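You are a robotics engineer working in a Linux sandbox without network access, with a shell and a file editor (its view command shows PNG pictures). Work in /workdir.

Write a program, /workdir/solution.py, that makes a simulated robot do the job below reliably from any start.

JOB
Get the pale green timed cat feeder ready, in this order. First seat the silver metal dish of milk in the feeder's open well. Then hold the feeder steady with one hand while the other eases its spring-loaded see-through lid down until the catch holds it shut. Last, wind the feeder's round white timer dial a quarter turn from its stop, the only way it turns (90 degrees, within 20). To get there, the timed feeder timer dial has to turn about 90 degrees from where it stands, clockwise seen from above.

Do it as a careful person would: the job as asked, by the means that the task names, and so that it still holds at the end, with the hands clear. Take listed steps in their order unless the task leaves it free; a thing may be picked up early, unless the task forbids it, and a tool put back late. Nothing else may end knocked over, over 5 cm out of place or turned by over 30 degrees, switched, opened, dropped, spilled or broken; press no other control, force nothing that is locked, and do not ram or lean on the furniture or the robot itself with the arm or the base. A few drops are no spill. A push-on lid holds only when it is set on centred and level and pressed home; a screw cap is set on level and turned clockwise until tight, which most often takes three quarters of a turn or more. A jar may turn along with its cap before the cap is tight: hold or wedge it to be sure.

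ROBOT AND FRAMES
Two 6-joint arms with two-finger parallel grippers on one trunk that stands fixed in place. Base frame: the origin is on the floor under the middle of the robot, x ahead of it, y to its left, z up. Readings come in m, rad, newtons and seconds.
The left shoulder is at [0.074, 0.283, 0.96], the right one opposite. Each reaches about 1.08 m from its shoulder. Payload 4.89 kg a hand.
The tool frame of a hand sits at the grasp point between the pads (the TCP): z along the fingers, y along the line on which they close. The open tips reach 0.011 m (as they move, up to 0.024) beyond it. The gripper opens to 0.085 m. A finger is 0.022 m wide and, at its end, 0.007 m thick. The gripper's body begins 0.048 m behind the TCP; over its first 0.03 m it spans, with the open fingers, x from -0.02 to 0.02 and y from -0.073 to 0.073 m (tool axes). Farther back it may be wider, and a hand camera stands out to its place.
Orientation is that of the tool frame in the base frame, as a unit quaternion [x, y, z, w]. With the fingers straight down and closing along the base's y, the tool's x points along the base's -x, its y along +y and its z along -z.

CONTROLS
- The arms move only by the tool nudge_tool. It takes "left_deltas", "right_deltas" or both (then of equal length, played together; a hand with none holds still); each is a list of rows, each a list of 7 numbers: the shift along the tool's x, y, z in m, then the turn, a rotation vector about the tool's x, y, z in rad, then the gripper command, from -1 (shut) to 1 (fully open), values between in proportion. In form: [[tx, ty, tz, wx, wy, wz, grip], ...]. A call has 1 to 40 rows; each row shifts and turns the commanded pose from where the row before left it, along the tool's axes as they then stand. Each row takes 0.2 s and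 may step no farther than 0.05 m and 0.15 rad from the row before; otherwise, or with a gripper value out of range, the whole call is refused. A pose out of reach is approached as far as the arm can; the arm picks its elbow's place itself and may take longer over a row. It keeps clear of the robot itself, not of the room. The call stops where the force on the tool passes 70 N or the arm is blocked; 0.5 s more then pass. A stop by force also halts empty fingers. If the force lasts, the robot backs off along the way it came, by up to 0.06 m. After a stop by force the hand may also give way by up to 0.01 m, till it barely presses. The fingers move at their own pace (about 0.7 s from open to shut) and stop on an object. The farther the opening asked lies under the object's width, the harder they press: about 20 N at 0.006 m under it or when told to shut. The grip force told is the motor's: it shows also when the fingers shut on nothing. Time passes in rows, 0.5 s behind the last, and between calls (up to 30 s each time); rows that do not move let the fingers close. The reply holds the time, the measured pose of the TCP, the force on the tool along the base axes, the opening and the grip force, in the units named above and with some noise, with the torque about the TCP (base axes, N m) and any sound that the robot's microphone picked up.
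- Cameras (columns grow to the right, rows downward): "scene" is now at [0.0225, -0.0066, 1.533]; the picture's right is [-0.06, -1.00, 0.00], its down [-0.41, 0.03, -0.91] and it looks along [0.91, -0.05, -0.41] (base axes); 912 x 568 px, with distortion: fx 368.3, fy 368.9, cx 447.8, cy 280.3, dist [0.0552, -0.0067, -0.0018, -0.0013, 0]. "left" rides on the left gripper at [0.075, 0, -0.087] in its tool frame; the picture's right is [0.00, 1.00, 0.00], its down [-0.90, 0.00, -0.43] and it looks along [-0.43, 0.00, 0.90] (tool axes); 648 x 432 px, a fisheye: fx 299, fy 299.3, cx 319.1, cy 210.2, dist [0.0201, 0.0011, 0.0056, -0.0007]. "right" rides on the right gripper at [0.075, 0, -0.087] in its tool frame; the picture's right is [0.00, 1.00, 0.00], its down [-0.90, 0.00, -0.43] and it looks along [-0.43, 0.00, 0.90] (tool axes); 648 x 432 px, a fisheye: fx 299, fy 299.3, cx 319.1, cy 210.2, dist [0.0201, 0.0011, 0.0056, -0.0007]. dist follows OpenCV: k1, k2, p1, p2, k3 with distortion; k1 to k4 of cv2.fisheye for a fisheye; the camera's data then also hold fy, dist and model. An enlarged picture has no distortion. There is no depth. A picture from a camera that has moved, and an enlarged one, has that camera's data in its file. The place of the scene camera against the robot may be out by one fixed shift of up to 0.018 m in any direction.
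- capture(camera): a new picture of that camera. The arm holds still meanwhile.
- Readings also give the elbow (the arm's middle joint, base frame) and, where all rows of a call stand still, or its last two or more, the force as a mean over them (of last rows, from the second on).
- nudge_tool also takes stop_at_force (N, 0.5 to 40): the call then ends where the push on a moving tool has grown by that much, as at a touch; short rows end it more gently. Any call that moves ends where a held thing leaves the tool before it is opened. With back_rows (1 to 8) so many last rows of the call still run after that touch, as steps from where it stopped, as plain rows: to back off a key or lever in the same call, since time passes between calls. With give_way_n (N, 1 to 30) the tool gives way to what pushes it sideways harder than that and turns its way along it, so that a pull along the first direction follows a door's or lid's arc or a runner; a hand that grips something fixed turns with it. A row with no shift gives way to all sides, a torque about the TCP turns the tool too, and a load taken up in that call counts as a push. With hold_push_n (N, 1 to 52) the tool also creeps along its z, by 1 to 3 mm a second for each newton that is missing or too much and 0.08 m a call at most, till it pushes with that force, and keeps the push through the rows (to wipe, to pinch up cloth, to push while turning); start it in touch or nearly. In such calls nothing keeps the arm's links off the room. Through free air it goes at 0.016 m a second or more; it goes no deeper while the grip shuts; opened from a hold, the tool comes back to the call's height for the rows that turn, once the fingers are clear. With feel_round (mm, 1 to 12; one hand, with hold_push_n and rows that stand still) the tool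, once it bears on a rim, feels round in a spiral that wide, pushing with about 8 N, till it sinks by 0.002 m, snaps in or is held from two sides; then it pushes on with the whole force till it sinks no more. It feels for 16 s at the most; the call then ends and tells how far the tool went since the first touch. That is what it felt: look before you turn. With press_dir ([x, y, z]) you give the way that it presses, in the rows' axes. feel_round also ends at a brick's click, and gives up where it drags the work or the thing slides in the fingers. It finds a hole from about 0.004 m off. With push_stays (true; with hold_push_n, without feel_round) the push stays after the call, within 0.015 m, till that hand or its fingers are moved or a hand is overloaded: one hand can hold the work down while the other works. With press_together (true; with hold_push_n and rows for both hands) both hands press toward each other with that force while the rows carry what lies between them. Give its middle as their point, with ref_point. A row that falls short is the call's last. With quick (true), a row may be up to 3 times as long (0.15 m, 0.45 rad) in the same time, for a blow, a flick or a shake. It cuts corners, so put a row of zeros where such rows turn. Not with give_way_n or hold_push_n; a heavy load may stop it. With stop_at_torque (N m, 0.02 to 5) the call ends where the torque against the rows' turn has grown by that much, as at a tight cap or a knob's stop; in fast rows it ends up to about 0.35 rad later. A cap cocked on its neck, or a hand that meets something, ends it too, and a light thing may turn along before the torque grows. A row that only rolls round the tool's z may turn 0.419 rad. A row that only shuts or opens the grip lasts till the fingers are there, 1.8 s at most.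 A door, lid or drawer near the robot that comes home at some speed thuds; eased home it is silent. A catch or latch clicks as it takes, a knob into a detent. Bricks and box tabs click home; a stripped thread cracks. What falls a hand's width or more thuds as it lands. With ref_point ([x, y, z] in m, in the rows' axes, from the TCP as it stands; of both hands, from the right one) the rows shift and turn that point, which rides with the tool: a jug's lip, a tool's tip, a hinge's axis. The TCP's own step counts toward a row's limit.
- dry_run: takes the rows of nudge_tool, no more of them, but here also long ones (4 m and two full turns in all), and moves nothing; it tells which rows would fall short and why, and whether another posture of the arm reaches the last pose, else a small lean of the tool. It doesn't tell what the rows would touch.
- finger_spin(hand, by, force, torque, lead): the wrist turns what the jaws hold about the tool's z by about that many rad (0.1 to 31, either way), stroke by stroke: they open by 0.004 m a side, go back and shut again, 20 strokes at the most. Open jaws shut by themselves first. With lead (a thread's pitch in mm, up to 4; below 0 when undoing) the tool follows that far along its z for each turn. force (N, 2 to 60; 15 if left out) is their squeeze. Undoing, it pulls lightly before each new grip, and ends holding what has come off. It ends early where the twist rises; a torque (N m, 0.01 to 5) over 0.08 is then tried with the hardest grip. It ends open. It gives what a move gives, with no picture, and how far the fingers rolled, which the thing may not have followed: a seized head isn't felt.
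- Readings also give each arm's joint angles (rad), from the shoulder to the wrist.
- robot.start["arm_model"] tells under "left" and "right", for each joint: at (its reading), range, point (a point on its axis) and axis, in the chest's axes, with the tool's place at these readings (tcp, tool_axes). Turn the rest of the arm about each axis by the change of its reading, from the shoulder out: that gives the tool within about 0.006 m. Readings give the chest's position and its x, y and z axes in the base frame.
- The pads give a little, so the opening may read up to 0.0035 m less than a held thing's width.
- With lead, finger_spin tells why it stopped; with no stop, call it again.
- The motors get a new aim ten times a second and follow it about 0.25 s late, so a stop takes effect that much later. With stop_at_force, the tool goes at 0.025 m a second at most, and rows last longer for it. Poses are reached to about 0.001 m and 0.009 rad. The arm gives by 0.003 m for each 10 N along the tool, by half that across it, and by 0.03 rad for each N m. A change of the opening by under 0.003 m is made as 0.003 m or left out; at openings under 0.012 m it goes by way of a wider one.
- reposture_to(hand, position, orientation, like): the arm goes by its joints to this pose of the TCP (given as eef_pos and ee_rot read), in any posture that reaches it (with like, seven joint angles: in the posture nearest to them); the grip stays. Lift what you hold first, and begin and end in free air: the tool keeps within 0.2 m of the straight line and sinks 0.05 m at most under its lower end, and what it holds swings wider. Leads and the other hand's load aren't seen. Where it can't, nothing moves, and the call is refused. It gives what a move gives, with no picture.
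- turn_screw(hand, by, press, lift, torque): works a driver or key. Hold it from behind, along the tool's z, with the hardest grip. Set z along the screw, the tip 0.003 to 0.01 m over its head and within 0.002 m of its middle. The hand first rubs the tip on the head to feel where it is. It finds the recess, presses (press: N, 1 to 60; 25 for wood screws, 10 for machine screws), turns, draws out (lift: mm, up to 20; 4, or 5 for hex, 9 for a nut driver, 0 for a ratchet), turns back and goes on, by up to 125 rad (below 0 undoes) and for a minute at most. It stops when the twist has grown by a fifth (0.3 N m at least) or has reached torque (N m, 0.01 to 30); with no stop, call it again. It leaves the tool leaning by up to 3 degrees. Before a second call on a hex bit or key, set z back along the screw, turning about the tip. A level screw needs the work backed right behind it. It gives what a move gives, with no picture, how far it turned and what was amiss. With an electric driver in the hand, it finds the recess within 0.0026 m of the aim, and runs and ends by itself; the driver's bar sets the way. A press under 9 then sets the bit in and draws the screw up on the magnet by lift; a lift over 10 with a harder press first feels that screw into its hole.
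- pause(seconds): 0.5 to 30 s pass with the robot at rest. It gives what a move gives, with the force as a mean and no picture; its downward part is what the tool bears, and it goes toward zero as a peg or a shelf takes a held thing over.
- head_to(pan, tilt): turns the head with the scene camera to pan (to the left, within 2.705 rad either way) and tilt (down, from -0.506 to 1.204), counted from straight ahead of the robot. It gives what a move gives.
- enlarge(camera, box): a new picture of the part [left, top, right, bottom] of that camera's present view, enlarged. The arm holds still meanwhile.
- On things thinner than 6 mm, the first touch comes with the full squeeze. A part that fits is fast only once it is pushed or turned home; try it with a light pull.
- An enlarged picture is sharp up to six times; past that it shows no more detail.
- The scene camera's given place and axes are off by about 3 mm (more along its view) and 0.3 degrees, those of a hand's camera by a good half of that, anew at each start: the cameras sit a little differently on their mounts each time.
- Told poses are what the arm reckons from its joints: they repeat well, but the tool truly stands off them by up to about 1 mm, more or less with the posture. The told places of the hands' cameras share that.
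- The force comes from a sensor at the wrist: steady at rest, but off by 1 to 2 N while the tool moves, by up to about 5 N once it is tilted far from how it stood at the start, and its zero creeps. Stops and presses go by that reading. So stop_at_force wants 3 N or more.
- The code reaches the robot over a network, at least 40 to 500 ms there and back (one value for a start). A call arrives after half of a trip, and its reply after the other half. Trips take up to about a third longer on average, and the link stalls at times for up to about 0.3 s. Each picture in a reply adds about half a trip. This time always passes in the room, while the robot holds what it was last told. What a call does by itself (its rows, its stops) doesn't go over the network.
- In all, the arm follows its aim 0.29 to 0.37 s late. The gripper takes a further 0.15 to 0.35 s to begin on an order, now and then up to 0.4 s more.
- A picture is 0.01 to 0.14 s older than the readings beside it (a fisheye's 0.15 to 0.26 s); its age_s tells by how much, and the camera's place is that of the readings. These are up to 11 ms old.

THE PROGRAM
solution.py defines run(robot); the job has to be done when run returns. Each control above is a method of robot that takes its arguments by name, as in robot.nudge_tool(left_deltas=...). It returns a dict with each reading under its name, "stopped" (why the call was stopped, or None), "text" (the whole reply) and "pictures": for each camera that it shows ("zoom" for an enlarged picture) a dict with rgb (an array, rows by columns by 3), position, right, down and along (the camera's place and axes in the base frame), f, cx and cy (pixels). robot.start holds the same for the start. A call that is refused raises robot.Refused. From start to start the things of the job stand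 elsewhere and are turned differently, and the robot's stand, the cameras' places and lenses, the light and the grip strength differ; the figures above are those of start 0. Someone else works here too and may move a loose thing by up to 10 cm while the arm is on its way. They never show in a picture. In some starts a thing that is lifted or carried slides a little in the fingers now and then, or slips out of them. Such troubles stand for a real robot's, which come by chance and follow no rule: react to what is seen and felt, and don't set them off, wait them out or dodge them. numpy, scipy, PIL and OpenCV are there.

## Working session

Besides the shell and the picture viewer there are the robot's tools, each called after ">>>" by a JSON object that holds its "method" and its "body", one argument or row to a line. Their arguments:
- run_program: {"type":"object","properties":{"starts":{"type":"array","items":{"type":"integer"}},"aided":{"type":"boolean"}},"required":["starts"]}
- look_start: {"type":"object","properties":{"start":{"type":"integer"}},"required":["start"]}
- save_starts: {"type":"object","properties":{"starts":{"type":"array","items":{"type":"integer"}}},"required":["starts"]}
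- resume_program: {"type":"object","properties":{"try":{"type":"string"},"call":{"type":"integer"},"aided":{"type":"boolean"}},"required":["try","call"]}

Start 0 reads:
time_s: 0.0
left_eef_pos: [0.4975, 0.3284, 1.2265]
left_ee_rot: [0.0, 1.0, 0.0, 0.0]
left_wrist_force: [0.0, 0.0, 0.0]
left_wrist_torque: [0.0, 0.0, 0.0]
left_grip_width: 0.0852
left_grip_force: 0.0
left_joint angles: [-0.098, -0.131, 0.0, 1.478, 1.346, 1.571, -0.098]
left_elbow: [0.005, 0.4078, 1.381]
right_eef_pos: [0.4637, -0.1, 1.1879]
right_ee_rot: [0.0, 1.0, 0.0, 0.001]
right_wrist_force: [0.0, 0.0, 0.0]
right_wrist_torque: [0.0, 0.0, 0.0]
right_grip_width: 0.0852
right_grip_force: 0.0
right_joint angles: [0.407, 0.017, 0.0, 1.438, 1.457, 1.571, 0.407]
right_elbow: [0.064, -0.4109, 1.3847]
chest position: [-0.0, -0.0001, 0.96]
chest axes: [[1.0, 0.0, 0.0], [0.0, 1.0, 0.0], [0.0, 0.0, 1.0]]
head pan, tilt: [-0.061, 0.428]
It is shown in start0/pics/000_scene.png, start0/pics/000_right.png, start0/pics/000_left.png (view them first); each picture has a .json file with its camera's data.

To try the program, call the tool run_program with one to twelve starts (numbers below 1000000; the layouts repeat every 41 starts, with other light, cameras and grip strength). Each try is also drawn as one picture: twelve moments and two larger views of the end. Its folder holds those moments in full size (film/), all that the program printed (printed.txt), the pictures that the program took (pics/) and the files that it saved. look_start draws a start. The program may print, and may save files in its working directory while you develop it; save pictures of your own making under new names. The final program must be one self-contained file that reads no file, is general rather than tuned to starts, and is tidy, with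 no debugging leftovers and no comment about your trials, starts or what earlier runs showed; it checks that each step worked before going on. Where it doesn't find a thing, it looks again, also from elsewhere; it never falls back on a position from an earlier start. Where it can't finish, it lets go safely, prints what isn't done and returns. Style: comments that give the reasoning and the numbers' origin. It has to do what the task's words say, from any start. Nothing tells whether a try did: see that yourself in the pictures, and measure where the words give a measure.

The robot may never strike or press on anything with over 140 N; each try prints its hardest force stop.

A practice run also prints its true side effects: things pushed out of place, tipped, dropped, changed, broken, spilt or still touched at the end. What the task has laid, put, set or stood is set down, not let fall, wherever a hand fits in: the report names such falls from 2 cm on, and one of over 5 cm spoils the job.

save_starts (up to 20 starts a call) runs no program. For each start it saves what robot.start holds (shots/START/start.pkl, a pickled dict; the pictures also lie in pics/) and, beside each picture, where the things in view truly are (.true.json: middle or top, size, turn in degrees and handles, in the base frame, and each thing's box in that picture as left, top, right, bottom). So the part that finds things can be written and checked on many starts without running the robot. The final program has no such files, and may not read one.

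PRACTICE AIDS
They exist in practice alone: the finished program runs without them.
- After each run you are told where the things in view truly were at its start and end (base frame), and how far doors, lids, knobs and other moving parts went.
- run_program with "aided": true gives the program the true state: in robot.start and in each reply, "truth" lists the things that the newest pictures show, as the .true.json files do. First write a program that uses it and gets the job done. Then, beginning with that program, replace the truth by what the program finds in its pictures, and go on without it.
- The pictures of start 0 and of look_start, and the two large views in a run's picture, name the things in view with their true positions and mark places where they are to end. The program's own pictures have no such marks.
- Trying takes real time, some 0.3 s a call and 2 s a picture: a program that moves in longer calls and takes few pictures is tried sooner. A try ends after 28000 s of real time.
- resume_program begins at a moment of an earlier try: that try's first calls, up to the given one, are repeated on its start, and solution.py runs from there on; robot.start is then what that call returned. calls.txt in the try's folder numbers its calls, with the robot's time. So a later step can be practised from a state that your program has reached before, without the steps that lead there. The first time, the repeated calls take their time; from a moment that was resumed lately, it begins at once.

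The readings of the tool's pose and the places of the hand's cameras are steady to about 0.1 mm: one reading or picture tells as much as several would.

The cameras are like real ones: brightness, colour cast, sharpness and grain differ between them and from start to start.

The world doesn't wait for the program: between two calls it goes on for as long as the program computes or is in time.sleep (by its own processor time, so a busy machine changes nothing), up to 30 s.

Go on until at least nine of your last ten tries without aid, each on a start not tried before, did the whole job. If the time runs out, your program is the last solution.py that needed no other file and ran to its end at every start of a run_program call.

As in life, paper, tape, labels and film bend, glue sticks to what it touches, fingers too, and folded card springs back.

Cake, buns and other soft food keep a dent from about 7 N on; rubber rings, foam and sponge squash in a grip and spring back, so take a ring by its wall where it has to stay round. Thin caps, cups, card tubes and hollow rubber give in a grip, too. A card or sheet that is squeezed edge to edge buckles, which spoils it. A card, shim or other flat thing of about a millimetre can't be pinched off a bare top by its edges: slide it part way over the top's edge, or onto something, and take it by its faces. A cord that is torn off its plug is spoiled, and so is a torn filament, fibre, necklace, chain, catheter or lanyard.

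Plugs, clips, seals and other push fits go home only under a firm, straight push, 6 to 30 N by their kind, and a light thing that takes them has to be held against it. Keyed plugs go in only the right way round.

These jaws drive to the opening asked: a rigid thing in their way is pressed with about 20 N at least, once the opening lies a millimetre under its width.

```bash
cd /workdir; ls -laR . | head -50; cat start0/pics/*.json; nproc; free -g; python3 -c "import cv2, numpy, scipy; print(cv2.__version__, numpy.__version__, scipy.__version__)"; python3 --version; pip list 2>/dev/null
```

```text
.:
total 16
drwxr-xr-x  4 agent agent 4096 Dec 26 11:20 .
drwxr-xr-x 22 root  root  4096 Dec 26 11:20 ..
drwxr-xr-x  2 agent agent 4096 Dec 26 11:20 pics
drwxr-xr-x  3 agent agent 4096 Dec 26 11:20 start0

./pics:
total 8
drwxr-xr-x 2 agent agent 4096 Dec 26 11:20 .
drwxr-xr-x 4 agent agent 4096 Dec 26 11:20 ..

./start0:
total 12
drwxr-xr-x 3 agent agent 4096 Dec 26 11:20 .
drwxr-xr-x 4 agent agent 4096 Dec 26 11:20 ..
drwxr-xr-x 2 agent agent 4096 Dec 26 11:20 pics

./start0/pics:
total 1416
drwxr-xr-x 2 agent agent   4096 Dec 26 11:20 .
drwxr-xr-x 3 agent agent   4096 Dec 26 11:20 ..
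-rw-r--r-- 1 agent agent    268 Jan  1  1970 000_left.json
-rw-r--r-- 1 agent agent 370538 Jan  1  1970 000_left.png
-rw-r--r-- 1 agent agent    270 Jan  1  1970 000_right.json
-rw-r--r-- 1 agent agent 393408 Jan  1  1970 000_right.png
-rw-r--r-- 1 agent agent    278 Jan  1  1970 000_scene.json
-rw-r--r-- 1 agent agent 659153 Jan  1  1970 000_scene.png
{"position": [0.422, 0.3271, 1.3136], "right": [-0.0001, 1.0, 0.0002], "down": [0.9029, -0.0, 0.4298], "along": [0.4298, 0.0003, -0.9029], "f": 299.0, "cx": 319.1, "cy": 210.2, "fy": 299.3, "dist": [0.0201, 0.0011, 0.0056, -0.0007], "model": "fisheye", "age_s": 0.208}{"position": [0.3883, -0.1011, 1.2758], "right": [-0.0006, 1.0, 0.0008], "down": [0.9022, 0.0001, 0.4313], "along": [0.4313, 0.001, -0.9022], "f": 299.0, "cx": 319.1, "cy": 210.2, "fy": 299.3, "dist": [0.0201, 0.0011, 0.0056, -0.0007], "model": "fisheye", "age_s": 0.23}{"position": [0.0225, -0.0066, 1.533], "right": [-0.0602, -0.9982, 0.0], "down": [-0.4142, 0.025, -0.9099], "along": [0.9082, -0.0548, -0.4149], "f": 368.3, "cx": 447.8, "cy": 280.3, "fy": 368.9, "dist": [0.0552, -0.0067, -0.0018, -0.0013, 0], "model": "radial", "age_s": 0.044}2
               total        used        free      shared  buff/cache   available
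Mem:               3           0           3           0           0           3
Swap:              0           0           0
4.12.0 2.3.5 1.16.1
Python 3.13.15
```

View /workdir/start0/pics/000_scene.png

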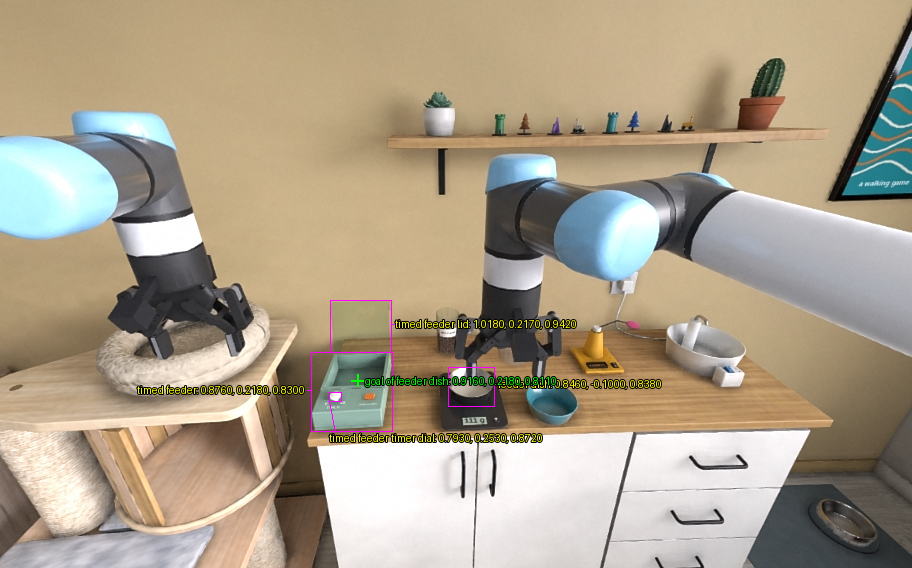

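View /workdir/start0/pics/000_right.png

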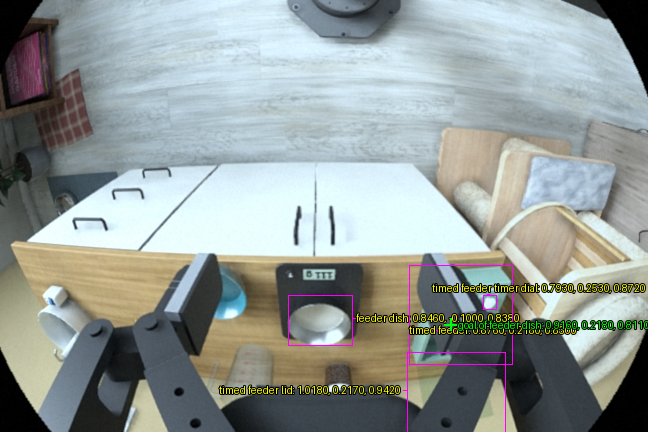

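View /workdir/start0/pics/000_left.png

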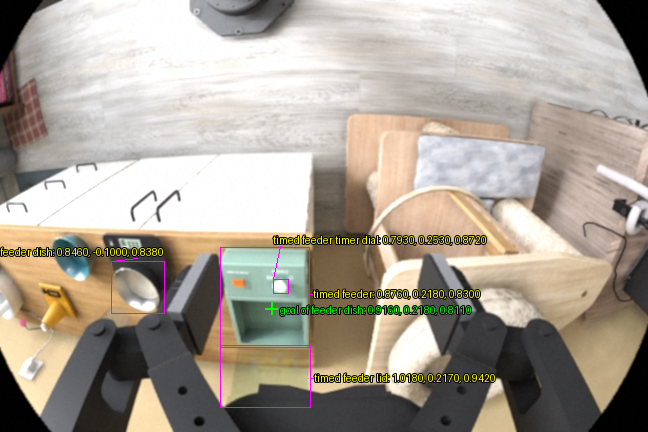

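>>> {"method": "save_starts", "body": {
  "starts": [0,1,2,3,4,5,6,7,8,9,10,11,12,13,14,15,16,17,18,19]
}}

```text
shots/0: start.pkl, pics/000_scene.true.json, pics/000_right.true.json, pics/000_left.true.json
shots/1: start.pkl, pics/000_scene.true.json, pics/000_right.true.json, pics/000_left.true.json
shots/2: start.pkl, pics/000_scene.true.json, pics/000_right.true.json, pics/000_left.true.json
shots/3: start.pkl, pics/000_scene.true.json, pics/000_right.true.json, pics/000_left.true.json
shots/4: start.pkl, pics/000_scene.true.json, pics/000_right.true.json, pics/000_left.true.json
shots/5: start.pkl, pics/000_scene.true.json, pics/000_right.true.json, pics/000_left.true.json
shots/6: start.pkl, pics/000_scene.true.json, pics/000_right.true.json, pics/000_left.true.json
shots/7: start.pkl, pics/000_scene.true.json, pics/000_right.true.json, pics/000_left.true.json
shots/8: start.pkl, pics/000_scene.true.json, pics/000_right.true.json, pics/000_left.true.json
shots/9: start.pkl, pics/000_scene.true.json, pics/000_right.true.json, pics/000_left.true.json
shots/10: start.pkl, pics/000_scene.true.json, pics/000_right.true.json, pics/000_left.true.json
shots/11: start.pkl, pics/000_scene.true.json, pics/000_right.true.json, pics/000_left.true.json
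shots/12: start.pkl, pics/000_scene.true.json, pics/000_right.true.json, pics/000_left.true.json
shots/13: start.pkl, pics/000_scene.true.json, pics/000_right.true.json, pics/000_left.true.json
shots/14: start.pkl, pics/000_scene.true.json, pics/000_right.true.json, pics/000_left.true.json
shots/15: start.pkl, pics/000_scene.true.json, pics/000_right.true.json, pics/000_left.true.json
shots/16: start.pkl, pics/000_scene.true.json, pics/000_right.true.json, pics/000_left.true.json
shots/17: start.pkl, pics/000_scene.true.json, pics/000_right.true.json, pics/000_left.true.json
shots/18: start.pkl, pics/000_scene.true.json, pics/000_right.true.json, pics/000_left.true.json
shots/19: start.pkl, pics/000_scene.true.json, pics/000_right.true.json, pics/000_left.true.json
```

>>> {"method": "look_start", "body": {
  "start": 1
}}

```text
time_s: 0.0
left_eef_pos: [0.5401, 0.3509, 1.1409]
left_ee_rot: [0.0, 1.0, 0.0, 0.0]
left_wrist_force: [0.0, 0.0, 0.0]
left_wrist_torque: [0.0, 0.0, 0.0]
left_grip_width: 0.0851
left_grip_force: 0.2
left_joint angles: [-0.138, -0.061, 0.0, 1.635, 1.574, 1.571, -0.138]
left_elbow: [0.036, 0.41, 1.3841]
right_eef_pos: [0.406, -0.5573, 1.1355]
right_ee_rot: [0.0, 1.0, 0.0, 0.0]
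right_wrist_force: [0.0, 0.0, 0.0]
right_wrist_torque: [0.0, 0.0, 0.0]
right_grip_width: 0.0851
right_grip_force: 0.0
right_joint angles: [-0.745, -0.347, 0.0, 1.873, 1.525, 1.571, -0.745]
right_elbow: [-0.041, -0.3168, 1.36]
chest position: [0.0002, -0.0001, 0.96]
chest axes: [[1.0, -0.0002, 0.0], [0.0002, 1.0, 0.0], [0.0, 0.0, 1.0]]
head pan, tilt: [0.314, 0.602]
pictures: runs/002_start1/pics/000_scene.png, runs/002_start1/pics/000_right.png, runs/002_start1/pics/000_left.png
```

>>> {"method": "save_starts", "body": {
  "starts": [20,21,22,23,24,25,26,27,28,29,30,31,32,33,34,35,36,37,38,39]
}}

```text
shots/20: start.pkl, pics/000_scene.true.json, pics/000_right.true.json, pics/000_left.true.json
shots/21: start.pkl, pics/000_scene.true.json, pics/000_right.true.json, pics/000_left.true.json
shots/22: start.pkl, pics/000_scene.true.json, pics/000_right.true.json, pics/000_left.true.json
shots/23: start.pkl, pics/000_scene.true.json, pics/000_right.true.json, pics/000_left.true.json
shots/24: start.pkl, pics/000_scene.true.json, pics/000_right.true.json, pics/000_left.true.json
shots/25: start.pkl, pics/000_scene.true.json, pics/000_right.true.json, pics/000_left.true.json
shots/26: start.pkl, pics/000_scene.true.json, pics/000_right.true.json, pics/000_left.true.json
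shots/27: start.pkl, pics/000_scene.true.json, pics/000_right.true.json, pics/000_left.true.json
shots/28: start.pkl, pics/000_scene.true.json, pics/000_right.true.json, pics/000_left.true.json
shots/29: start.pkl, pics/000_scene.true.json, pics/000_right.true.json, pics/000_left.true.json
shots/30: start.pkl, pics/000_scene.true.json, pics/000_right.true.json, pics/000_left.true.json
shots/31: start.pkl, pics/000_scene.true.json, pics/000_right.true.json, pics/000_left.true.json
shots/32: start.pkl, pics/000_scene.true.json, pics/000_right.true.json, pics/000_left.true.json
shots/33: start.pkl, pics/000_scene.true.json, pics/000_right.true.json, pics/000_left.true.json
shots/34: start.pkl, pics/000_scene.true.json, pics/000_right.true.json, pics/000_left.true.json
shots/35: start.pkl, pics/000_scene.true.json, pics/000_right.true.json, pics/000_left.true.json
shots/36: start.pkl, pics/000_scene.true.json, pics/000_right.true.json, pics/000_left.true.json
shots/37: start.pkl, pics/000_scene.true.json, pics/000_right.true.json, pics/000_left.true.json
shots/38: start.pkl, pics/000_scene.true.json, pics/000_right.true.json, pics/000_left.true.json
shots/39: start.pkl, pics/000_scene.true.json, pics/000_right.true.json, pics/000_left.true.json
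```

```bash
cd /workdir; ls -R shots/0; cat shots/0/pics/000_scene.true.json; echo; python3 -c "
import pickle
s=pickle.load(open('shots/0/start.pkl','rb'))
for k,v in s.items():
    if k=='pictures':
        for c,p in v.items(): print(c,{a:(b if a!='rgb' else b.shape) for a,b in p.items()})
    else: print(k,repr(v))
"
```

```text
shots/0:
pics
start.pkl

shots/0/pics:
000_left.json
000_left.png
000_left.true.json
000_right.json
000_right.png
000_right.true.json
000_scene.json
000_scene.png
000_scene.true.json
{"time_s": 0.0, "things": [{"name": "feeder dish", "centre": [0.846, -0.1, 0.838], "size": [0.126, 0.123, 0.041], "yaw": -90.0, "tilt": 0, "foot_top_z": [0.818, 0.859], "box": [448, 367, 494, 406]}, {"name": "timed feeder well", "top": [0.916, 0.218, 0.811], "size": [0.15, 0.14], "yaw": -90.0}, {"name": "timed feeder", "centre": [0.876, 0.218, 0.83], "size": [0.17, 0.25, 0.061], "yaw": -90.0, "tilt": 0, "foot_top_z": [0.8, 0.861], "box": [311, 352, 392, 431]}, {"name": "timed feeder lid", "centre": [1.018, 0.217, 0.942], "handles": [[1.033, 0.129, 1.001]], "moves": "turns", "axis": [0.0, 1.0, 0.0], "pivot": [0.997, 0.218, 0.865], "now": 105.0, "shut_open": [0.0, 105.0], "box": [330, 300, 391, 352]}, {"name": "timed feeder timer dial", "centre": [0.793, 0.253, 0.872], "handles": [[0.793, 0.253, 0.874]], "moves": "turns", "axis": [0.0, 0.0, -1.0], "pivot": [0.793, 0.253, 0.861], "now": 0.0, "shut_open": [0.0, 240.0], "box": [329, 392, 341, 401]}]}
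stopped None
text 'time_s: 0.0\nleft_eef_pos: [0.4975, 0.3284, 1.2265]\nleft_ee_rot: [0.0, 1.0, 0.0, 0.0]\nleft_wrist_force: [0.0, 0.0, 0.0]\nleft_wrist_torque: [0.0, 0.0, 0.0]\nleft_grip_width: 0.0852\nleft_grip_force: 0.0\nleft_joint angles: [-0.098, -0.131, 0.0, 1.478, 1.346, 1.571, -0.098]\nleft_elbow: [0.005, 0.4078, 1.381]\nright_eef_pos: [0.4637, -0.1, 1.1879]\nright_ee_rot: [0.0, 1.0, 0.0, 0.001]\nright_wrist_force: [0.0, 0.0, 0.0]\nright_wrist_torque: [0.0, 0.0, 0.0]\nright_grip_width: 0.0852\nright_grip_force: 0.0\nright_joint angles: [0.407, 0.017, 0.0, 1.438, 1.457, 1.571, 0.407]\nright_elbow: [0.064, -0.4109, 1.3847]\nchest position: [-0.0, -0.0001, 0.96]\nchest axes: [[1.0, 0.0, 0.0], [0.0, 1.0, 0.0], [0.0, 0.0, 1.0]]\nhead pan, tilt: [-0.061, 0.428]'
time_s 0.0
left_eef_pos [0.4975, 0.3284, 1.2265]
left_ee_rot [0.0, 1.0, 0.0, 0.0]
left_wrist_force [0.0, 0.0, 0.0]
left_wrist_torque [0.0, 0.0, 0.0]
left_grip_width 0.0852
left_grip_force 0.0
left_joint angles [-0.098, -0.131, 0.0, 1.478, 1.346, 1.571, -0.098]
left_elbow [0.005, 0.4078, 1.381]
right_eef_pos [0.4637, -0.1, 1.1879]
right_ee_rot [0.0, 1.0, 0.0, 0.001]
right_wrist_force [0.0, 0.0, 0.0]
right_wrist_torque [0.0, 0.0, 0.0]
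right_grip_width 0.0852
right_grip_force 0.0
right_joint angles [0.407, 0.017, 0.0, 1.438, 1.457, 1.571, 0.407]
right_elbow [0.064, -0.4109, 1.3847]
chest position [-0.0, -0.0001, 0.96]
chest axes [[1.0, 0.0, 0.0], [0.0, 1.0, 0.0], [0.0, 0.0, 1.0]]
head pan, tilt [-0.061, 0.428]
scene {'position': array([ 0.0225, -0.0066,  1.533 ]), 'right': array([-0.0602, -0.9982,  0.    ]), 'down': array([-0.4142,  0.025 , -0.9099]), 'along': array([ 0.9082, -0.0548, -0.4149]), 'f': 368.3, 'cx': 447.8, 'cy': 280.3, 'fy': 368.9, 'dist': array([ 0.0552, -0.0067, -0.0018, -0.0013,  0.    ]), 'model': 'radial', 'age_s': 0.044, 'rgb': (568, 912, 3)}
right {'position': array([ 0.3883, -0.1011,  1.2758]), 'right': array([-6.e-04,  1.e+00,  8.e-04]), 'down': array([9.022e-01, 1.000e-04, 4.313e-01]), 'along': array([ 0.4313,  0.001 , -0.9022]), 'f': 299.0, 'cx': 319.1, 'cy': 210.2, 'fy': 299.3, 'dist': array([ 0.0201,  0.0011,  0.0056, -0.0007]), 'model': 'fisheye', 'age_s': 0.23, 'rgb': (432, 648, 3)}
left {'position': array([0.422 , 0.3271, 1.3136]), 'right': array([-1.e-04,  1.e+00,  2.e-04]), 'down': array([ 0.9029, -0.    ,  0.4298]), 'along': array([ 4.298e-01,  3.000e-04, -9.029e-01]), 'f': 299.0, 'cx': 319.1, 'cy': 210.2, 'fy': 299.3, 'dist': array([ 0.0201,  0.0011,  0.0056, -0.0007]), 'model': 'fisheye', 'age_s': 0.208, 'rgb': (432, 648, 3)}
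arm_model {'left': {'at': [-0.09826, -0.13142, 0.0, 1.47794, 1.34617, 1.57097, -0.09809], 'range': [[-2.96706, 2.96706], [-1.65806, 1.95477], [0.0, 0.0], [0.03491, 2.86234], [-1.15192, 4.76475], [-2.96706, 2.96706], [-3.05433, 3.05433]], 'point': [[0.06, 0.42, 0.0], [0.0735, 0.2827, 0.0], [0.0735, 0.2827, 0.0], [0.0052, 0.4076, 0.4213], [0.3856, 0.4451, 0.5086], [0.398, 0.3187, 0.5086], [0.4975, 0.3285, 0.4085]], 'axis': [[0.0, 0.0, -1.0], [-0.0981, 0.9952, 0.0], [0.0, 0.0, 0.0], [-0.0981, 0.9952, 0.0], [0.0981, -0.9952, 0.0], [0.9952, 0.0981, -0.0002], [0.0002, -0.0002, 1.0]], 'slides': [False, False, False, False, False, False, False], 'tcp': [0.4975, 0.3285, 0.2665], 'tool_axes': [[-1.0, -0.0002, 0.0002], [-0.0002, 1.0, 0.0002], [-0.0002, 0.0002, -1.0]]}, 'right': {'at': [0.40701, 0.0178, 0.0, 1.43815, 1.45735, 1.57097, 0.40684], 'range': [[-2.96706, 2.96706], [-1.65806, 1.95477], [0.0, 0.0], [0.03491, 2.86234], [-1.15192, 4.76475], [-2.96706, 2.96706], [-3.05433, 3.05433]], 'point': [[0.06, -0.42, 0.0], [0.0054, -0.2933, 0.0], [0.0054, -0.2933, 0.0], [0.0642, -0.4106, 0.4249], [0.4218, -0.2564, 0.4698], [0.3715, -0.1398, 0.4698], [0.4635, -0.1002, 0.37]], 'axis': [[0.0, 0.0, 1.0], [-0.3958, 0.9183, 0.0], [0.0, 0.0, 0.0], [-0.3958, 0.9183, 0.0], [0.3958, -0.9183, 0.0], [-0.9183, -0.3958, -0.0013], [0.0013, 0.0003, -1.0]], 'slides': [False, False, False, False, False, False, False], 'tcp': [0.4637, -0.1001, 0.2279], 'tool_axes': [[-1.0, -0.0002, -0.0013], [-0.0002, 1.0, 0.0003], [0.0013, 0.0003, -1.0]]}}
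```

View /workdir/runs/002_start1/pics/000_scene.png

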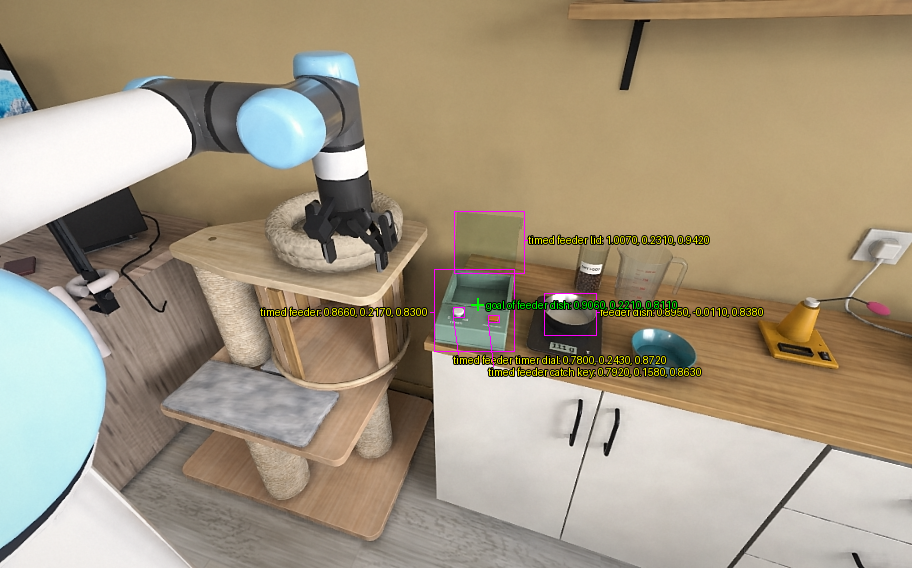

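```bash
cd /workdir; cat > tab.py <<'E'
import json,pickle,glob
for s in range(40):
    T={}
    for c in ('scene','left','right'):
        try: d=json.load(open(f'shots/{s}/pics/000_{c}.true.json'))
        except: continue
        for t in d['things']: T.setdefault(t['name'],t)
    st=pickle.load(open(f'shots/{s}/start.pkl','rb'))
    f=T.get('timed feeder',{}); d=T.get('feeder dish',{}); l=T.get('timed feeder lid',{}); k=T.get('timed feeder timer dial',{})
    print(s,'F',f.get('centre'),f.get('yaw'),f.get('size'),'D',d.get('centre'),d.get('yaw'),d.get('size'),d.get('foot_top_z'),'lid',l.get('now'),'dial',k.get('centre'), 'L',st['left_eef_pos'],'R',st['right_eef_pos'],st['head pan, tilt'], [n for n in T if n not in('timed feeder','feeder dish','timed feeder lid','timed feeder timer dial','timed feeder well')])
E
python3 tab.py; cat shots/1/pics/000_scene.true.json
python3 - <<'E'
from PIL import Image
for k in range(4):
    im=Image.new('RGB',(608*3,379*4))
    for i in range(10):
        s=k*10+i
        im.paste(Image.open(f'/workdir/shots/{s}/pics/000_scene.png').resize((608,379)),((i%3)*608,(i//3)*379))
    im.save(f'/workdir/m{k}.png')
E
```

```text
0 F [0.876, 0.218, 0.83] -90.0 [0.17, 0.25, 0.061] D [0.846, -0.1, 0.838] -90.0 [0.126, 0.123, 0.041] [0.818, 0.859] lid 105.0 dial [0.793, 0.253, 0.872] L [0.4975, 0.3284, 1.2265] R [0.4637, -0.1, 1.1879] [-0.061, 0.428] []
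1 F [0.866, 0.217, 0.83] -84.0 [0.17, 0.25, 0.061] D [0.895, -0.011, 0.838] -90.0 [0.126, 0.123, 0.041] [0.818, 0.859] lid 105.0 dial [0.78, 0.243, 0.872] L [0.5401, 0.3509, 1.1409] R [0.406, -0.5573, 1.1355] [0.314, 0.602] ['timed feeder catch key']
2 F [1.018, 0.22, 0.83] -178.0 [0.17, 0.25, 0.061] D [0.845, -0.028, 0.838] -90.0 [0.126, 0.123, 0.041] [0.818, 0.859] lid 105.0 dial [1.05, 0.304, 0.872] L [0.622, 0.4413, 1.1385] R [0.4597, -0.1168, 1.2107] [0.211, 0.445] ['cat basket']
3 F [0.752, 0.186, 0.83] -95.0 [0.17, 0.25, 0.061] D [0.795, -0.083, 0.838] -90.0 [0.126, 0.123, 0.041] [0.818, 0.859] lid 105.0 dial [0.672, 0.227, 0.872] L [0.522, 0.3882, 1.1443] R [0.463, -0.1036, 1.1873] [0.028, 0.588] ['timed feeder catch key', 'food scale tare button']
4 F [0.824, 0.134, 0.83] -78.0 [0.17, 0.25, 0.061] D [0.845, -0.083, 0.838] -90.0 [0.126, 0.123, 0.041] [0.818, 0.859] lid 105.0 dial [0.736, 0.152, 0.872] L [0.5936, 0.385, 1.1488] R [0.5419, -0.1435, 1.1479] [0.12, 0.668] ['food scale tare button', 'timed feeder catch key', 'food bowl', 'food scale', 'cat basket']
5 F [0.88, 0.197, 0.83] -91.0 [0.17, 0.25, 0.061] D [0.845, -0.101, 0.838] -90.0 [0.126, 0.123, 0.041] [0.818, 0.859] lid 105.0 dial [0.797, 0.233, 0.872] L [0.5125, 0.317, 1.1734] R [0.5381, -0.1572, 1.1716] [0.136, 0.468] ['food scale tare button']
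6 F [0.961, 0.105, 0.83] 48.0 [0.17, 0.25, 0.061] D [0.89, -0.2, 0.838] -90.0 [0.126, 0.123, 0.041] [0.818, 0.859] lid 105.0 dial [0.999, 0.023, 0.872] L [0.4965, 0.2591, 1.1717] R [0.4555, -0.1323, 1.2064] [0.136, 0.628] []
7 F [0.811, 0.214, 0.83] 180.0 [0.17, 0.25, 0.061] D [0.795, -0.049, 0.838] -90.0 [0.126, 0.123, 0.041] [0.818, 0.859] lid 105.0 dial [0.846, 0.297, 0.872] L [0.543, 0.3573, 1.1615] R [0.3817, -0.0721, 1.2083] [0.429, 0.759] ['timed feeder catch key']
8 F [0.838, 0.083, 0.83] 140.0 [0.17, 0.25, 0.061] D [0.839, -0.2, 0.838] -90.0 [0.126, 0.123, 0.041] [0.818, 0.859] lid 105.0 dial [0.918, 0.124, 0.872] L [0.5841, 0.3486, 1.1789] R [0.5345, -0.1681, 1.1555] [0.176, 0.766] ['food scale tare button', 'timed feeder catch key', 'food scale']
9 F [0.952, 0.148, 0.83] 145.0 [0.17, 0.25, 0.061] D [0.895, -0.104, 0.838] -90.0 [0.126, 0.123, 0.041] [0.818, 0.859] lid 105.0 dial [1.028, 0.196, 0.872] L [0.4637, 0.3145, 1.2161] R [0.5434, -0.1382, 1.1591] [0.005, 0.583] ['food scale tare button']
10 F [0.956, 0.135, 0.83] 151.0 [0.17, 0.25, 0.061] D [0.895, -0.181, 0.838] -90.0 [0.126, 0.123, 0.041] [0.818, 0.859] lid 105.0 dial [1.027, 0.191, 0.872] L [0.5488, 0.2667, 1.1974] R [0.4513, -0.1468, 1.2161] [-0.178, 0.541] []
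11 F [0.828, 0.086, 0.83] 18.0 [0.17, 0.25, 0.061] D [0.845, -0.208, 0.838] -90.0 [0.126, 0.123, 0.041] [0.818, 0.859] lid 105.0 dial [0.821, -0.004, 0.872] L [0.4978, 0.2584, 1.1896] R [0.5201, -0.2093, 1.141] [-0.14, 0.499] ['food scale tare button']
12 F [0.869, 0.109, 0.83] -60.0 [0.17, 0.25, 0.061] D [0.809, -0.15, 0.838] -90.0 [0.126, 0.123, 0.041] [0.818, 0.859] lid 105.0 dial [0.78, 0.098, 0.872] L [0.5038, 0.2461, 1.202] R [0.4419, -0.1718, 1.2283] [-0.017, 0.602] []
13 F [0.948, 0.038, 0.83] 177.0 [0.17, 0.25, 0.061] D [0.845, -0.273, 0.838] -90.0 [0.126, 0.123, 0.041] [0.818, 0.859] lid 105.0 dial [0.987, 0.119, 0.872] L [0.4951, 0.2631, 1.1478] R [0.4443, -0.1665, 1.2325] [-0.281, 0.836] []
14 F [0.807, 0.173, 0.83] -101.0 [0.17, 0.25, 0.061] D [0.795, -0.092, 0.838] -90.0 [0.126, 0.123, 0.041] [0.818, 0.859] lid 105.0 dial [0.733, 0.224, 0.872] L [0.4694, 0.3062, 1.219] R [0.5358, -0.1643, 1.1848] [0.009, 0.581] ['food scale tare button', 'food bowl', 'food scale']
15 F [0.933, 0.185, 0.83] 84.0 [0.17, 0.25, 0.061] D [0.845, -0.091, 0.838] -90.0 [0.126, 0.123, 0.041] [0.818, 0.859] lid 105.0 dial [1.012, 0.141, 0.872] L [0.458, 0.3228, 1.2176] R [0.5459, -0.1249, 1.1397] [0.103, 0.668] ['food scale tare button', 'food scale', 'food bowl']
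16 F [0.932, 0.158, 0.83] -29.0 [0.17, 0.25, 0.061] D [0.796, -0.1, 0.838] -90.0 [0.126, 0.123, 0.041] [0.818, 0.859] lid 105.0 dial [0.861, 0.102, 0.872] L [0.4687, 0.3069, 1.1794] R [0.535, -0.1679, 1.1519] [0.003, 0.744] ['food scale tare button', 'food bowl', 'food scale']
17 F [0.77, 0.199, 0.83] -91.0 [0.17, 0.25, 0.061] D [0.845, -0.153, 0.838] -90.0 [0.126, 0.123, 0.041] [0.818, 0.859] lid 105.0 dial [0.688, 0.235, 0.872] L [0.446, 0.3395, 1.2355] R [0.5459, -0.1268, 1.1424] [0.091, 0.529] ['food scale tare button', 'timed feeder catch key', 'food scale']
18 F [0.866, 0.087, 0.83] -35.0 [0.17, 0.25, 0.061] D [0.845, -0.266, 0.838] -90.0 [0.126, 0.123, 0.041] [0.818, 0.859] lid 105.0 dial [0.79, 0.039, 0.872] L [0.5006, 0.2527, 1.206] R [0.5318, -0.176, 1.1351] [0.162, 0.45] ['food scale tare button', 'food scale']
19 F [0.765, 0.153, 0.83] 6.0 [0.17, 0.25, 0.061] D [0.795, -0.078, 0.838] -90.0 [0.126, 0.123, 0.041] [0.818, 0.859] lid 105.0 dial [0.739, 0.067, 0.872] L [0.4596, 0.3208, 1.224] R [0.4537, -0.1366, 1.2276] [0.257, 0.504] []
20 F [0.84, 0.096, 0.83] -130.0 [0.17, 0.25, 0.061] D [0.791, -0.2, 0.838] -90.0 [0.126, 0.123, 0.041] [0.818, 0.859] lid 105.0 dial [0.799, 0.176, 0.872] L [0.5253, 0.1946, 1.1784] R [0.521, -0.2076, 1.2078] [-0.19, 0.874] ['timed feeder catch key', 'food scale tare button']
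21 F [0.964, 0.107, 0.83] 129.0 [0.17, 0.25, 0.061] D [0.895, -0.234, 0.838] -90.0 [0.126, 0.123, 0.041] [0.818, 0.859] lid 105.0 dial [1.05, 0.132, 0.872] L [0.4826, 0.2853, 1.2337] R [0.5292, -0.1843, 1.1907] [-0.047, 0.819] []
22 F [0.876, 0.112, 0.83] 111.0 [0.17, 0.25, 0.061] D [0.942, -0.15, 0.838] -90.0 [0.126, 0.123, 0.041] [0.818, 0.859] lid 105.0 dial [0.966, 0.109, 0.872] L [0.5077, 0.2376, 1.2227] R [0.4501, -0.149, 1.2416] [0.07, 0.581] []
23 F [0.803, 0.128, 0.83] -72.0 [0.17, 0.25, 0.061] D [0.795, -0.097, 0.838] -90.0 [0.126, 0.123, 0.041] [0.818, 0.859] lid 105.0 dial [0.713, 0.136, 0.872] L [0.5, 0.254, 1.1881] R [0.5461, -0.1261, 1.1418] [0.22, 0.541] ['food scale tare button', 'timed feeder catch key', 'food scale', 'food bowl']
24 F [0.861, 0.229, 0.83] -82.0 [0.17, 0.25, 0.061] D [0.895, -0.009, 0.838] -90.0 [0.126, 0.123, 0.041] [0.818, 0.859] lid 105.0 dial [0.774, 0.251, 0.872] L [0.463, 0.316, 1.2008] R [0.5405, -0.1476, 1.1657] [-0.168, 0.536] ['food scale tare button']
25 F [0.895, 0.124, 0.83] 18.0 [0.17, 0.25, 0.061] D [0.885, -0.15, 0.838] -90.0 [0.126, 0.123, 0.041] [0.818, 0.859] lid 105.0 dial [0.887, 0.034, 0.872] L [0.5472, 0.3438, 1.1926] R [0.5256, -0.1937, 1.1333] [-0.042, 0.716] ['food scale tare button']
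26 F [0.909, 0.145, 0.83] 79.0 [0.17, 0.25, 0.061] D [0.895, -0.071, 0.838] -90.0 [0.126, 0.123, 0.041] [0.818, 0.859] lid 105.0 dial [0.984, 0.095, 0.872] L [0.5697, 0.3731, 1.1336] R [0.4557, -0.1316, 1.2079] [0.286, 0.827] []
27 F [0.742, 0.216, 0.83] 179.0 [0.17, 0.25, 0.061] D [0.799, -0.1, 0.838] -90.0 [0.126, 0.123, 0.041] [0.818, 0.859] lid 105.0 dial [0.779, 0.298, 0.872] L [0.4789, 0.4093, 1.1678] R [0.3777, -0.0876, 1.241] [0.056, 0.703] ['timed feeder catch key']
28 F [0.83, 0.071, 0.83] -100.0 [0.17, 0.25, 0.061] D [0.795, -0.137, 0.838] -90.0 [0.126, 0.123, 0.041] [0.818, 0.859] lid 105.0 dial [0.755, 0.12, 0.872] L [0.4944, 0.2639, 1.188] R [0.4386, -0.1808, 1.239] [-0.042, 0.798] []
29 F [0.916, 0.157, 0.83] -8.0 [0.17, 0.25, 0.061] D [0.795, -0.092, 0.838] -90.0 [0.126, 0.123, 0.041] [0.818, 0.859] lid 105.0 dial [0.87, 0.079, 0.872] L [0.5023, 0.2491, 1.1581] R [0.5369, -0.1617, 1.1433] [0.056, 0.457] ['food scale tare button', 'food bowl', 'food scale']
30 F [0.804, 0.227, 0.83] 105.0 [0.17, 0.25, 0.061] D [0.845, -0.02, 0.838] -90.0 [0.126, 0.123, 0.041] [0.818, 0.859] lid 105.0 dial [0.893, 0.215, 0.872] L [0.5441, 0.3511, 1.1488] R [0.474, -0.0201, 1.1594] [0.293, 0.592] ['timed feeder catch key', 'food scale tare button']
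31 F [0.912, 0.159, 0.83] -132.0 [0.17, 0.25, 0.061] D [0.845, -0.086, 0.838] -90.0 [0.126, 0.123, 0.041] [0.818, 0.859] lid 105.0 dial [0.874, 0.24, 0.872] L [0.5181, 0.2983, 1.1404] R [0.4654, -0.0927, 1.1868] [0.108, 0.693] ['timed feeder catch key']
32 F [0.846, 0.19, 0.83] 96.0 [0.17, 0.25, 0.061] D [0.895, -0.072, 0.838] -90.0 [0.126, 0.123, 0.041] [0.818, 0.859] lid 105.0 dial [0.932, 0.164, 0.872] L [0.4633, 0.3155, 1.223] R [0.5448, -0.1326, 1.1335] [-0.185, 0.677] ['food scale tare button']
33 F [0.835, 0.082, 0.83] 82.0 [0.17, 0.25, 0.061] D [0.845, -0.245, 0.838] -90.0 [0.126, 0.123, 0.041] [0.818, 0.859] lid 105.0 dial [0.913, 0.036, 0.872] L [0.4314, 0.1975, 1.238] R [0.5414, -0.1443, 1.1331] [0.12, 0.602] ['food scale tare button', 'food scale']
34 F [0.913, 0.204, 0.83] -105.0 [0.17, 0.25, 0.061] D [0.895, -0.04, 0.838] -90.0 [0.126, 0.123, 0.041] [0.818, 0.859] lid 105.0 dial [0.842, 0.26, 0.872] L [0.5229, 0.3425, 1.1966] R [0.5403, -0.1489, 1.133] [-0.138, 0.564] ['food scale tare button', 'food bowl']
35 F [0.903, 0.196, 0.83] 114.0 [0.17, 0.25, 0.061] D [0.894, -0.1, 0.838] -90.0 [0.126, 0.123, 0.041] [0.818, 0.859] lid 105.0 dial [0.993, 0.197, 0.872] L [0.5551, 0.3454, 1.1476] R [0.4628, -0.1048, 1.2179] [0.129, 0.607] []
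36 F [0.784, 0.15, 0.83] -24.0 [0.17, 0.25, 0.061] D [0.745, -0.15, 0.838] -90.0 [0.126, 0.123, 0.041] [0.818, 0.859] lid 105.0 dial [0.719, 0.088, 0.872] L [0.5024, 0.2496, 1.1565] R [0.5256, -0.1953, 1.1564] [-0.01, 0.63] ['food scale tare button', 'food scale', 'food bowl']
37 F [0.828, 0.149, 0.83] -157.0 [0.17, 0.25, 0.061] D [0.807, -0.15, 0.838] -90.0 [0.126, 0.123, 0.041] [0.818, 0.859] lid 105.0 dial [0.828, 0.239, 0.872] L [0.4655, 0.3121, 1.1793] R [0.4577, -0.1271, 1.1762] [0.311, 0.611] ['timed feeder catch key', 'food scale tare button']
38 F [0.835, 0.11, 0.83] -73.0 [0.17, 0.25, 0.061] D [0.845, -0.275, 0.838] -90.0 [0.126, 0.123, 0.041] [0.818, 0.859] lid 105.0 dial [0.745, 0.119, 0.872] L [0.5759, 0.3387, 1.141] R [0.5267, -0.1911, 1.1728] [0.066, 0.656] ['food scale tare button']
39 F [0.929, 0.108, 0.83] 2.0 [0.17, 0.25, 0.061] D [0.845, -0.12, 0.838] -90.0 [0.126, 0.123, 0.041] [0.818, 0.859] lid 105.0 dial [0.898, 0.023, 0.872] L [0.5166, 0.2179, 1.1539] R [0.4499, -0.1482, 1.2381] [0.255, 0.702] []
{"time_s": 0.0, "things": [{"name": "feeder dish", "centre": [0.895, -0.011, 0.838], "size": [0.126, 0.123, 0.041], "yaw": -90.0, "tilt": 0, "foot_top_z": [0.818, 0.859], "box": [544, 293, 596, 335]}, {"name": "timed feeder well", "top": [0.906, 0.221, 0.811], "size": [0.15, 0.14], "yaw": -84.0}, {"name": "timed feeder", "centre": [0.866, 0.217, 0.83], "size": [0.17, 0.25, 0.061], "yaw": -84.0, "tilt": 0, "foot_top_z": [0.8, 0.861], "box": [434, 269, 514, 351]}, {"name": "timed feeder lid", "centre": [1.007, 0.231, 0.942], "handles": [[1.032, 0.145, 1.001]], "moves": "turns", "axis": [-0.11, 0.99, 0.0], "pivot": [0.986, 0.23, 0.865], "now": 105.0, "shut_open": [0.0, 105.0], "box": [454, 211, 524, 273]}, {"name": "timed feeder timer dial", "centre": [0.78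, 0.243, 0.872], "handles": [[0.78, 0.243, 0.874]], "moves": "turns", "axis": [0.0, 0.0, -1.0], "pivot": [0.78, 0.243, 0.861], "now": 0.0, "shut_open": [0.0, 240.0], "box": [453, 307, 464, 317]}, {"name": "timed feeder catch key", "centre": [0.792, 0.158, 0.863], "moves": "slides", "axis": [0.0, 0.0, -1.0], "now": -0.0, "shut_open": [0.0, 0.002], "box": [488, 315, 499, 322]}]}
```

View /workdir/m0.png

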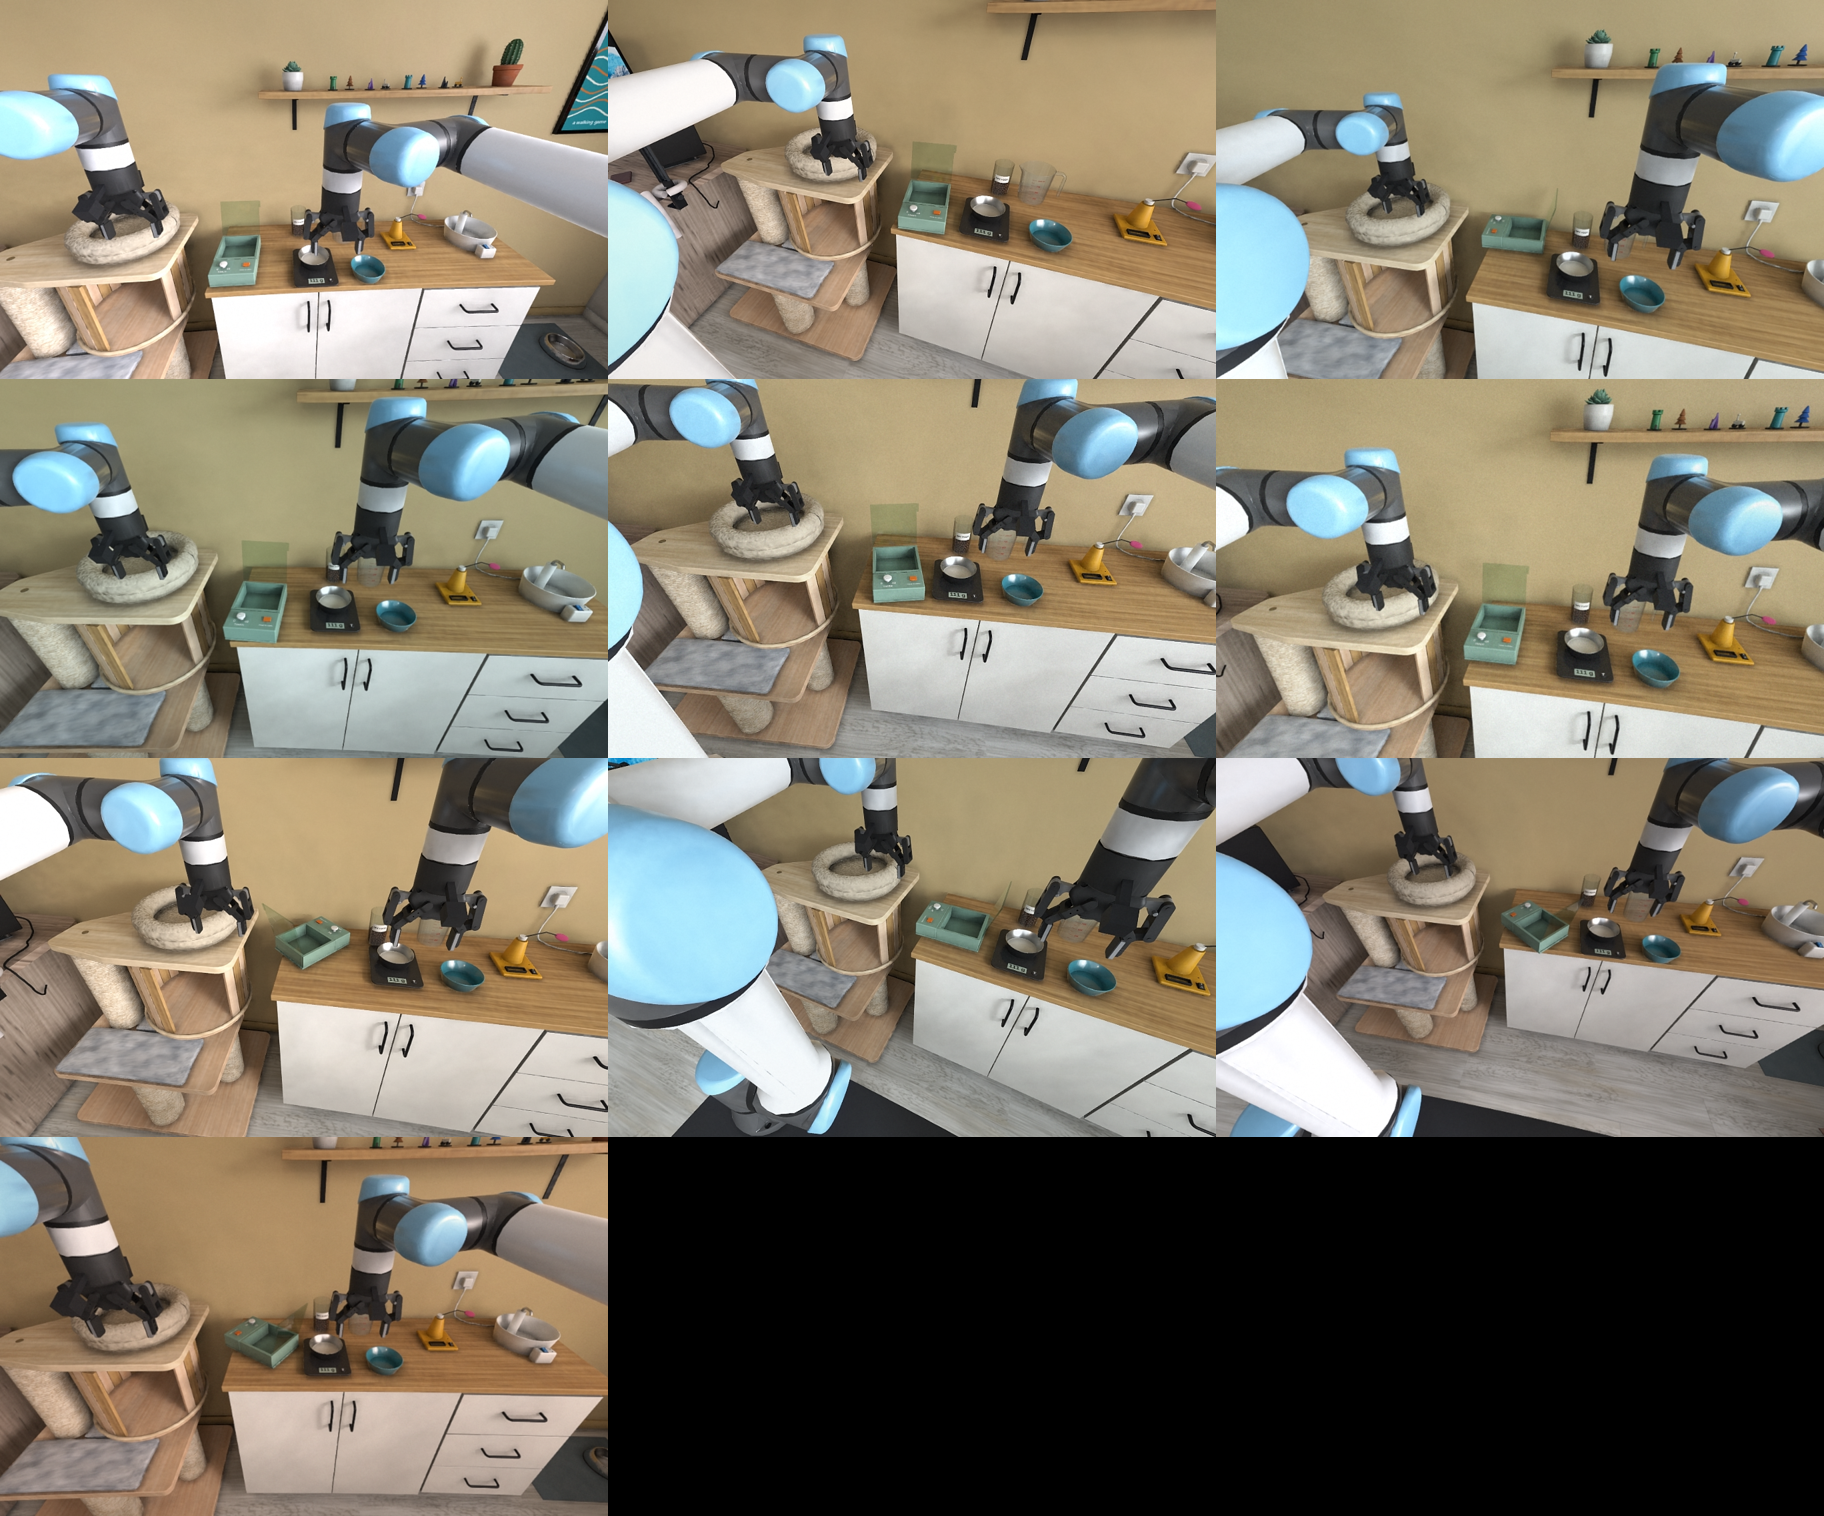

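```bash
cd /workdir; cat > solution.py <<'E'
import numpy as np, pickle
from scipy.spatial.transform import Rotation as Rot
def down(yaw):
    c,s=np.cos(yaw),np.sin(yaw)
    return np.array([[-c,-s,0],[-s,c,0],[0,0,-1.]])
class A:
    def __init__(s,robot):
        s.r=robot; s.last=robot.start
    def pose(s,h): return np.array(s.last[h+'_eef_pos']),Rot.from_quat(s.last[h+'_ee_rot']).as_matrix()
    def go(s,h,p,R,g=1,**k):
        p0,R0=s.pose(h); p=np.array(p)
        w=Rot.from_matrix(R0.T@R).as_rotvec()
        n=int(max(1,np.ceil(np.linalg.norm(p-p0)/0.04),np.ceil(np.linalg.norm(w)/0.13)))
        rows=[];Rc=R0
        for i in range(n):
            rows.append([*(Rc.T@(p-p0)/n),*(w/n),g]); Rc=Rc@Rot.from_rotvec(w/n).as_matrix()
        s.last=s.r.nudge_tool(**{h+'_deltas':[[float(x) for x in r] for r in rows]},**k)
        print(s.last['text'], list(s.last.keys()), list(s.last['pictures'].keys()))
def run(robot):
    a=A(robot)
    T={t['name']:t for t in robot.start['truth']} if isinstance(robot.start['truth'],list) else robot.start['truth']
    print(T)
    r=robot.enlarge(camera='scene',box=[290,280,450,440]); print(r['text'], {k:v for k,v in r['pictures']['zoom'].items() if k!='rgb'})
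    r=robot.enlarge(camera='scene',box=[420,340,530,440])
    a.go('left',[0.80,0.22,1.12],down(0))
    r=robot.capture(camera='left'); print(r['text'])
    a.go('left',[0.78,0.22,1.0],down(0))
    r=robot.capture(camera='left')
    a.go('right',[0.78,-0.1,1.0],down(0))
    r=robot.capture(camera='right')
    r=robot.enlarge(camera='right',box=[220,100,420,300])
    a.go('left',[0.6,0.35,1.15],down(0))
    Rt=down(np.pi/2)@Rot.from_rotvec([0,0.6,0]).as_matrix()
    a.go('right',[0.78,-0.1,1.1],down(0))
    a.go('right',[0.88,0.0,1.02],Rt)
    r=robot.capture(camera='right')
    r=robot.enlarge(camera='right',box=[170,40,470,280])
    print(robot.dry_run(right_deltas=[[0,0,0.1,0,0,0,1]]))
E
```

```text
(no output)
```

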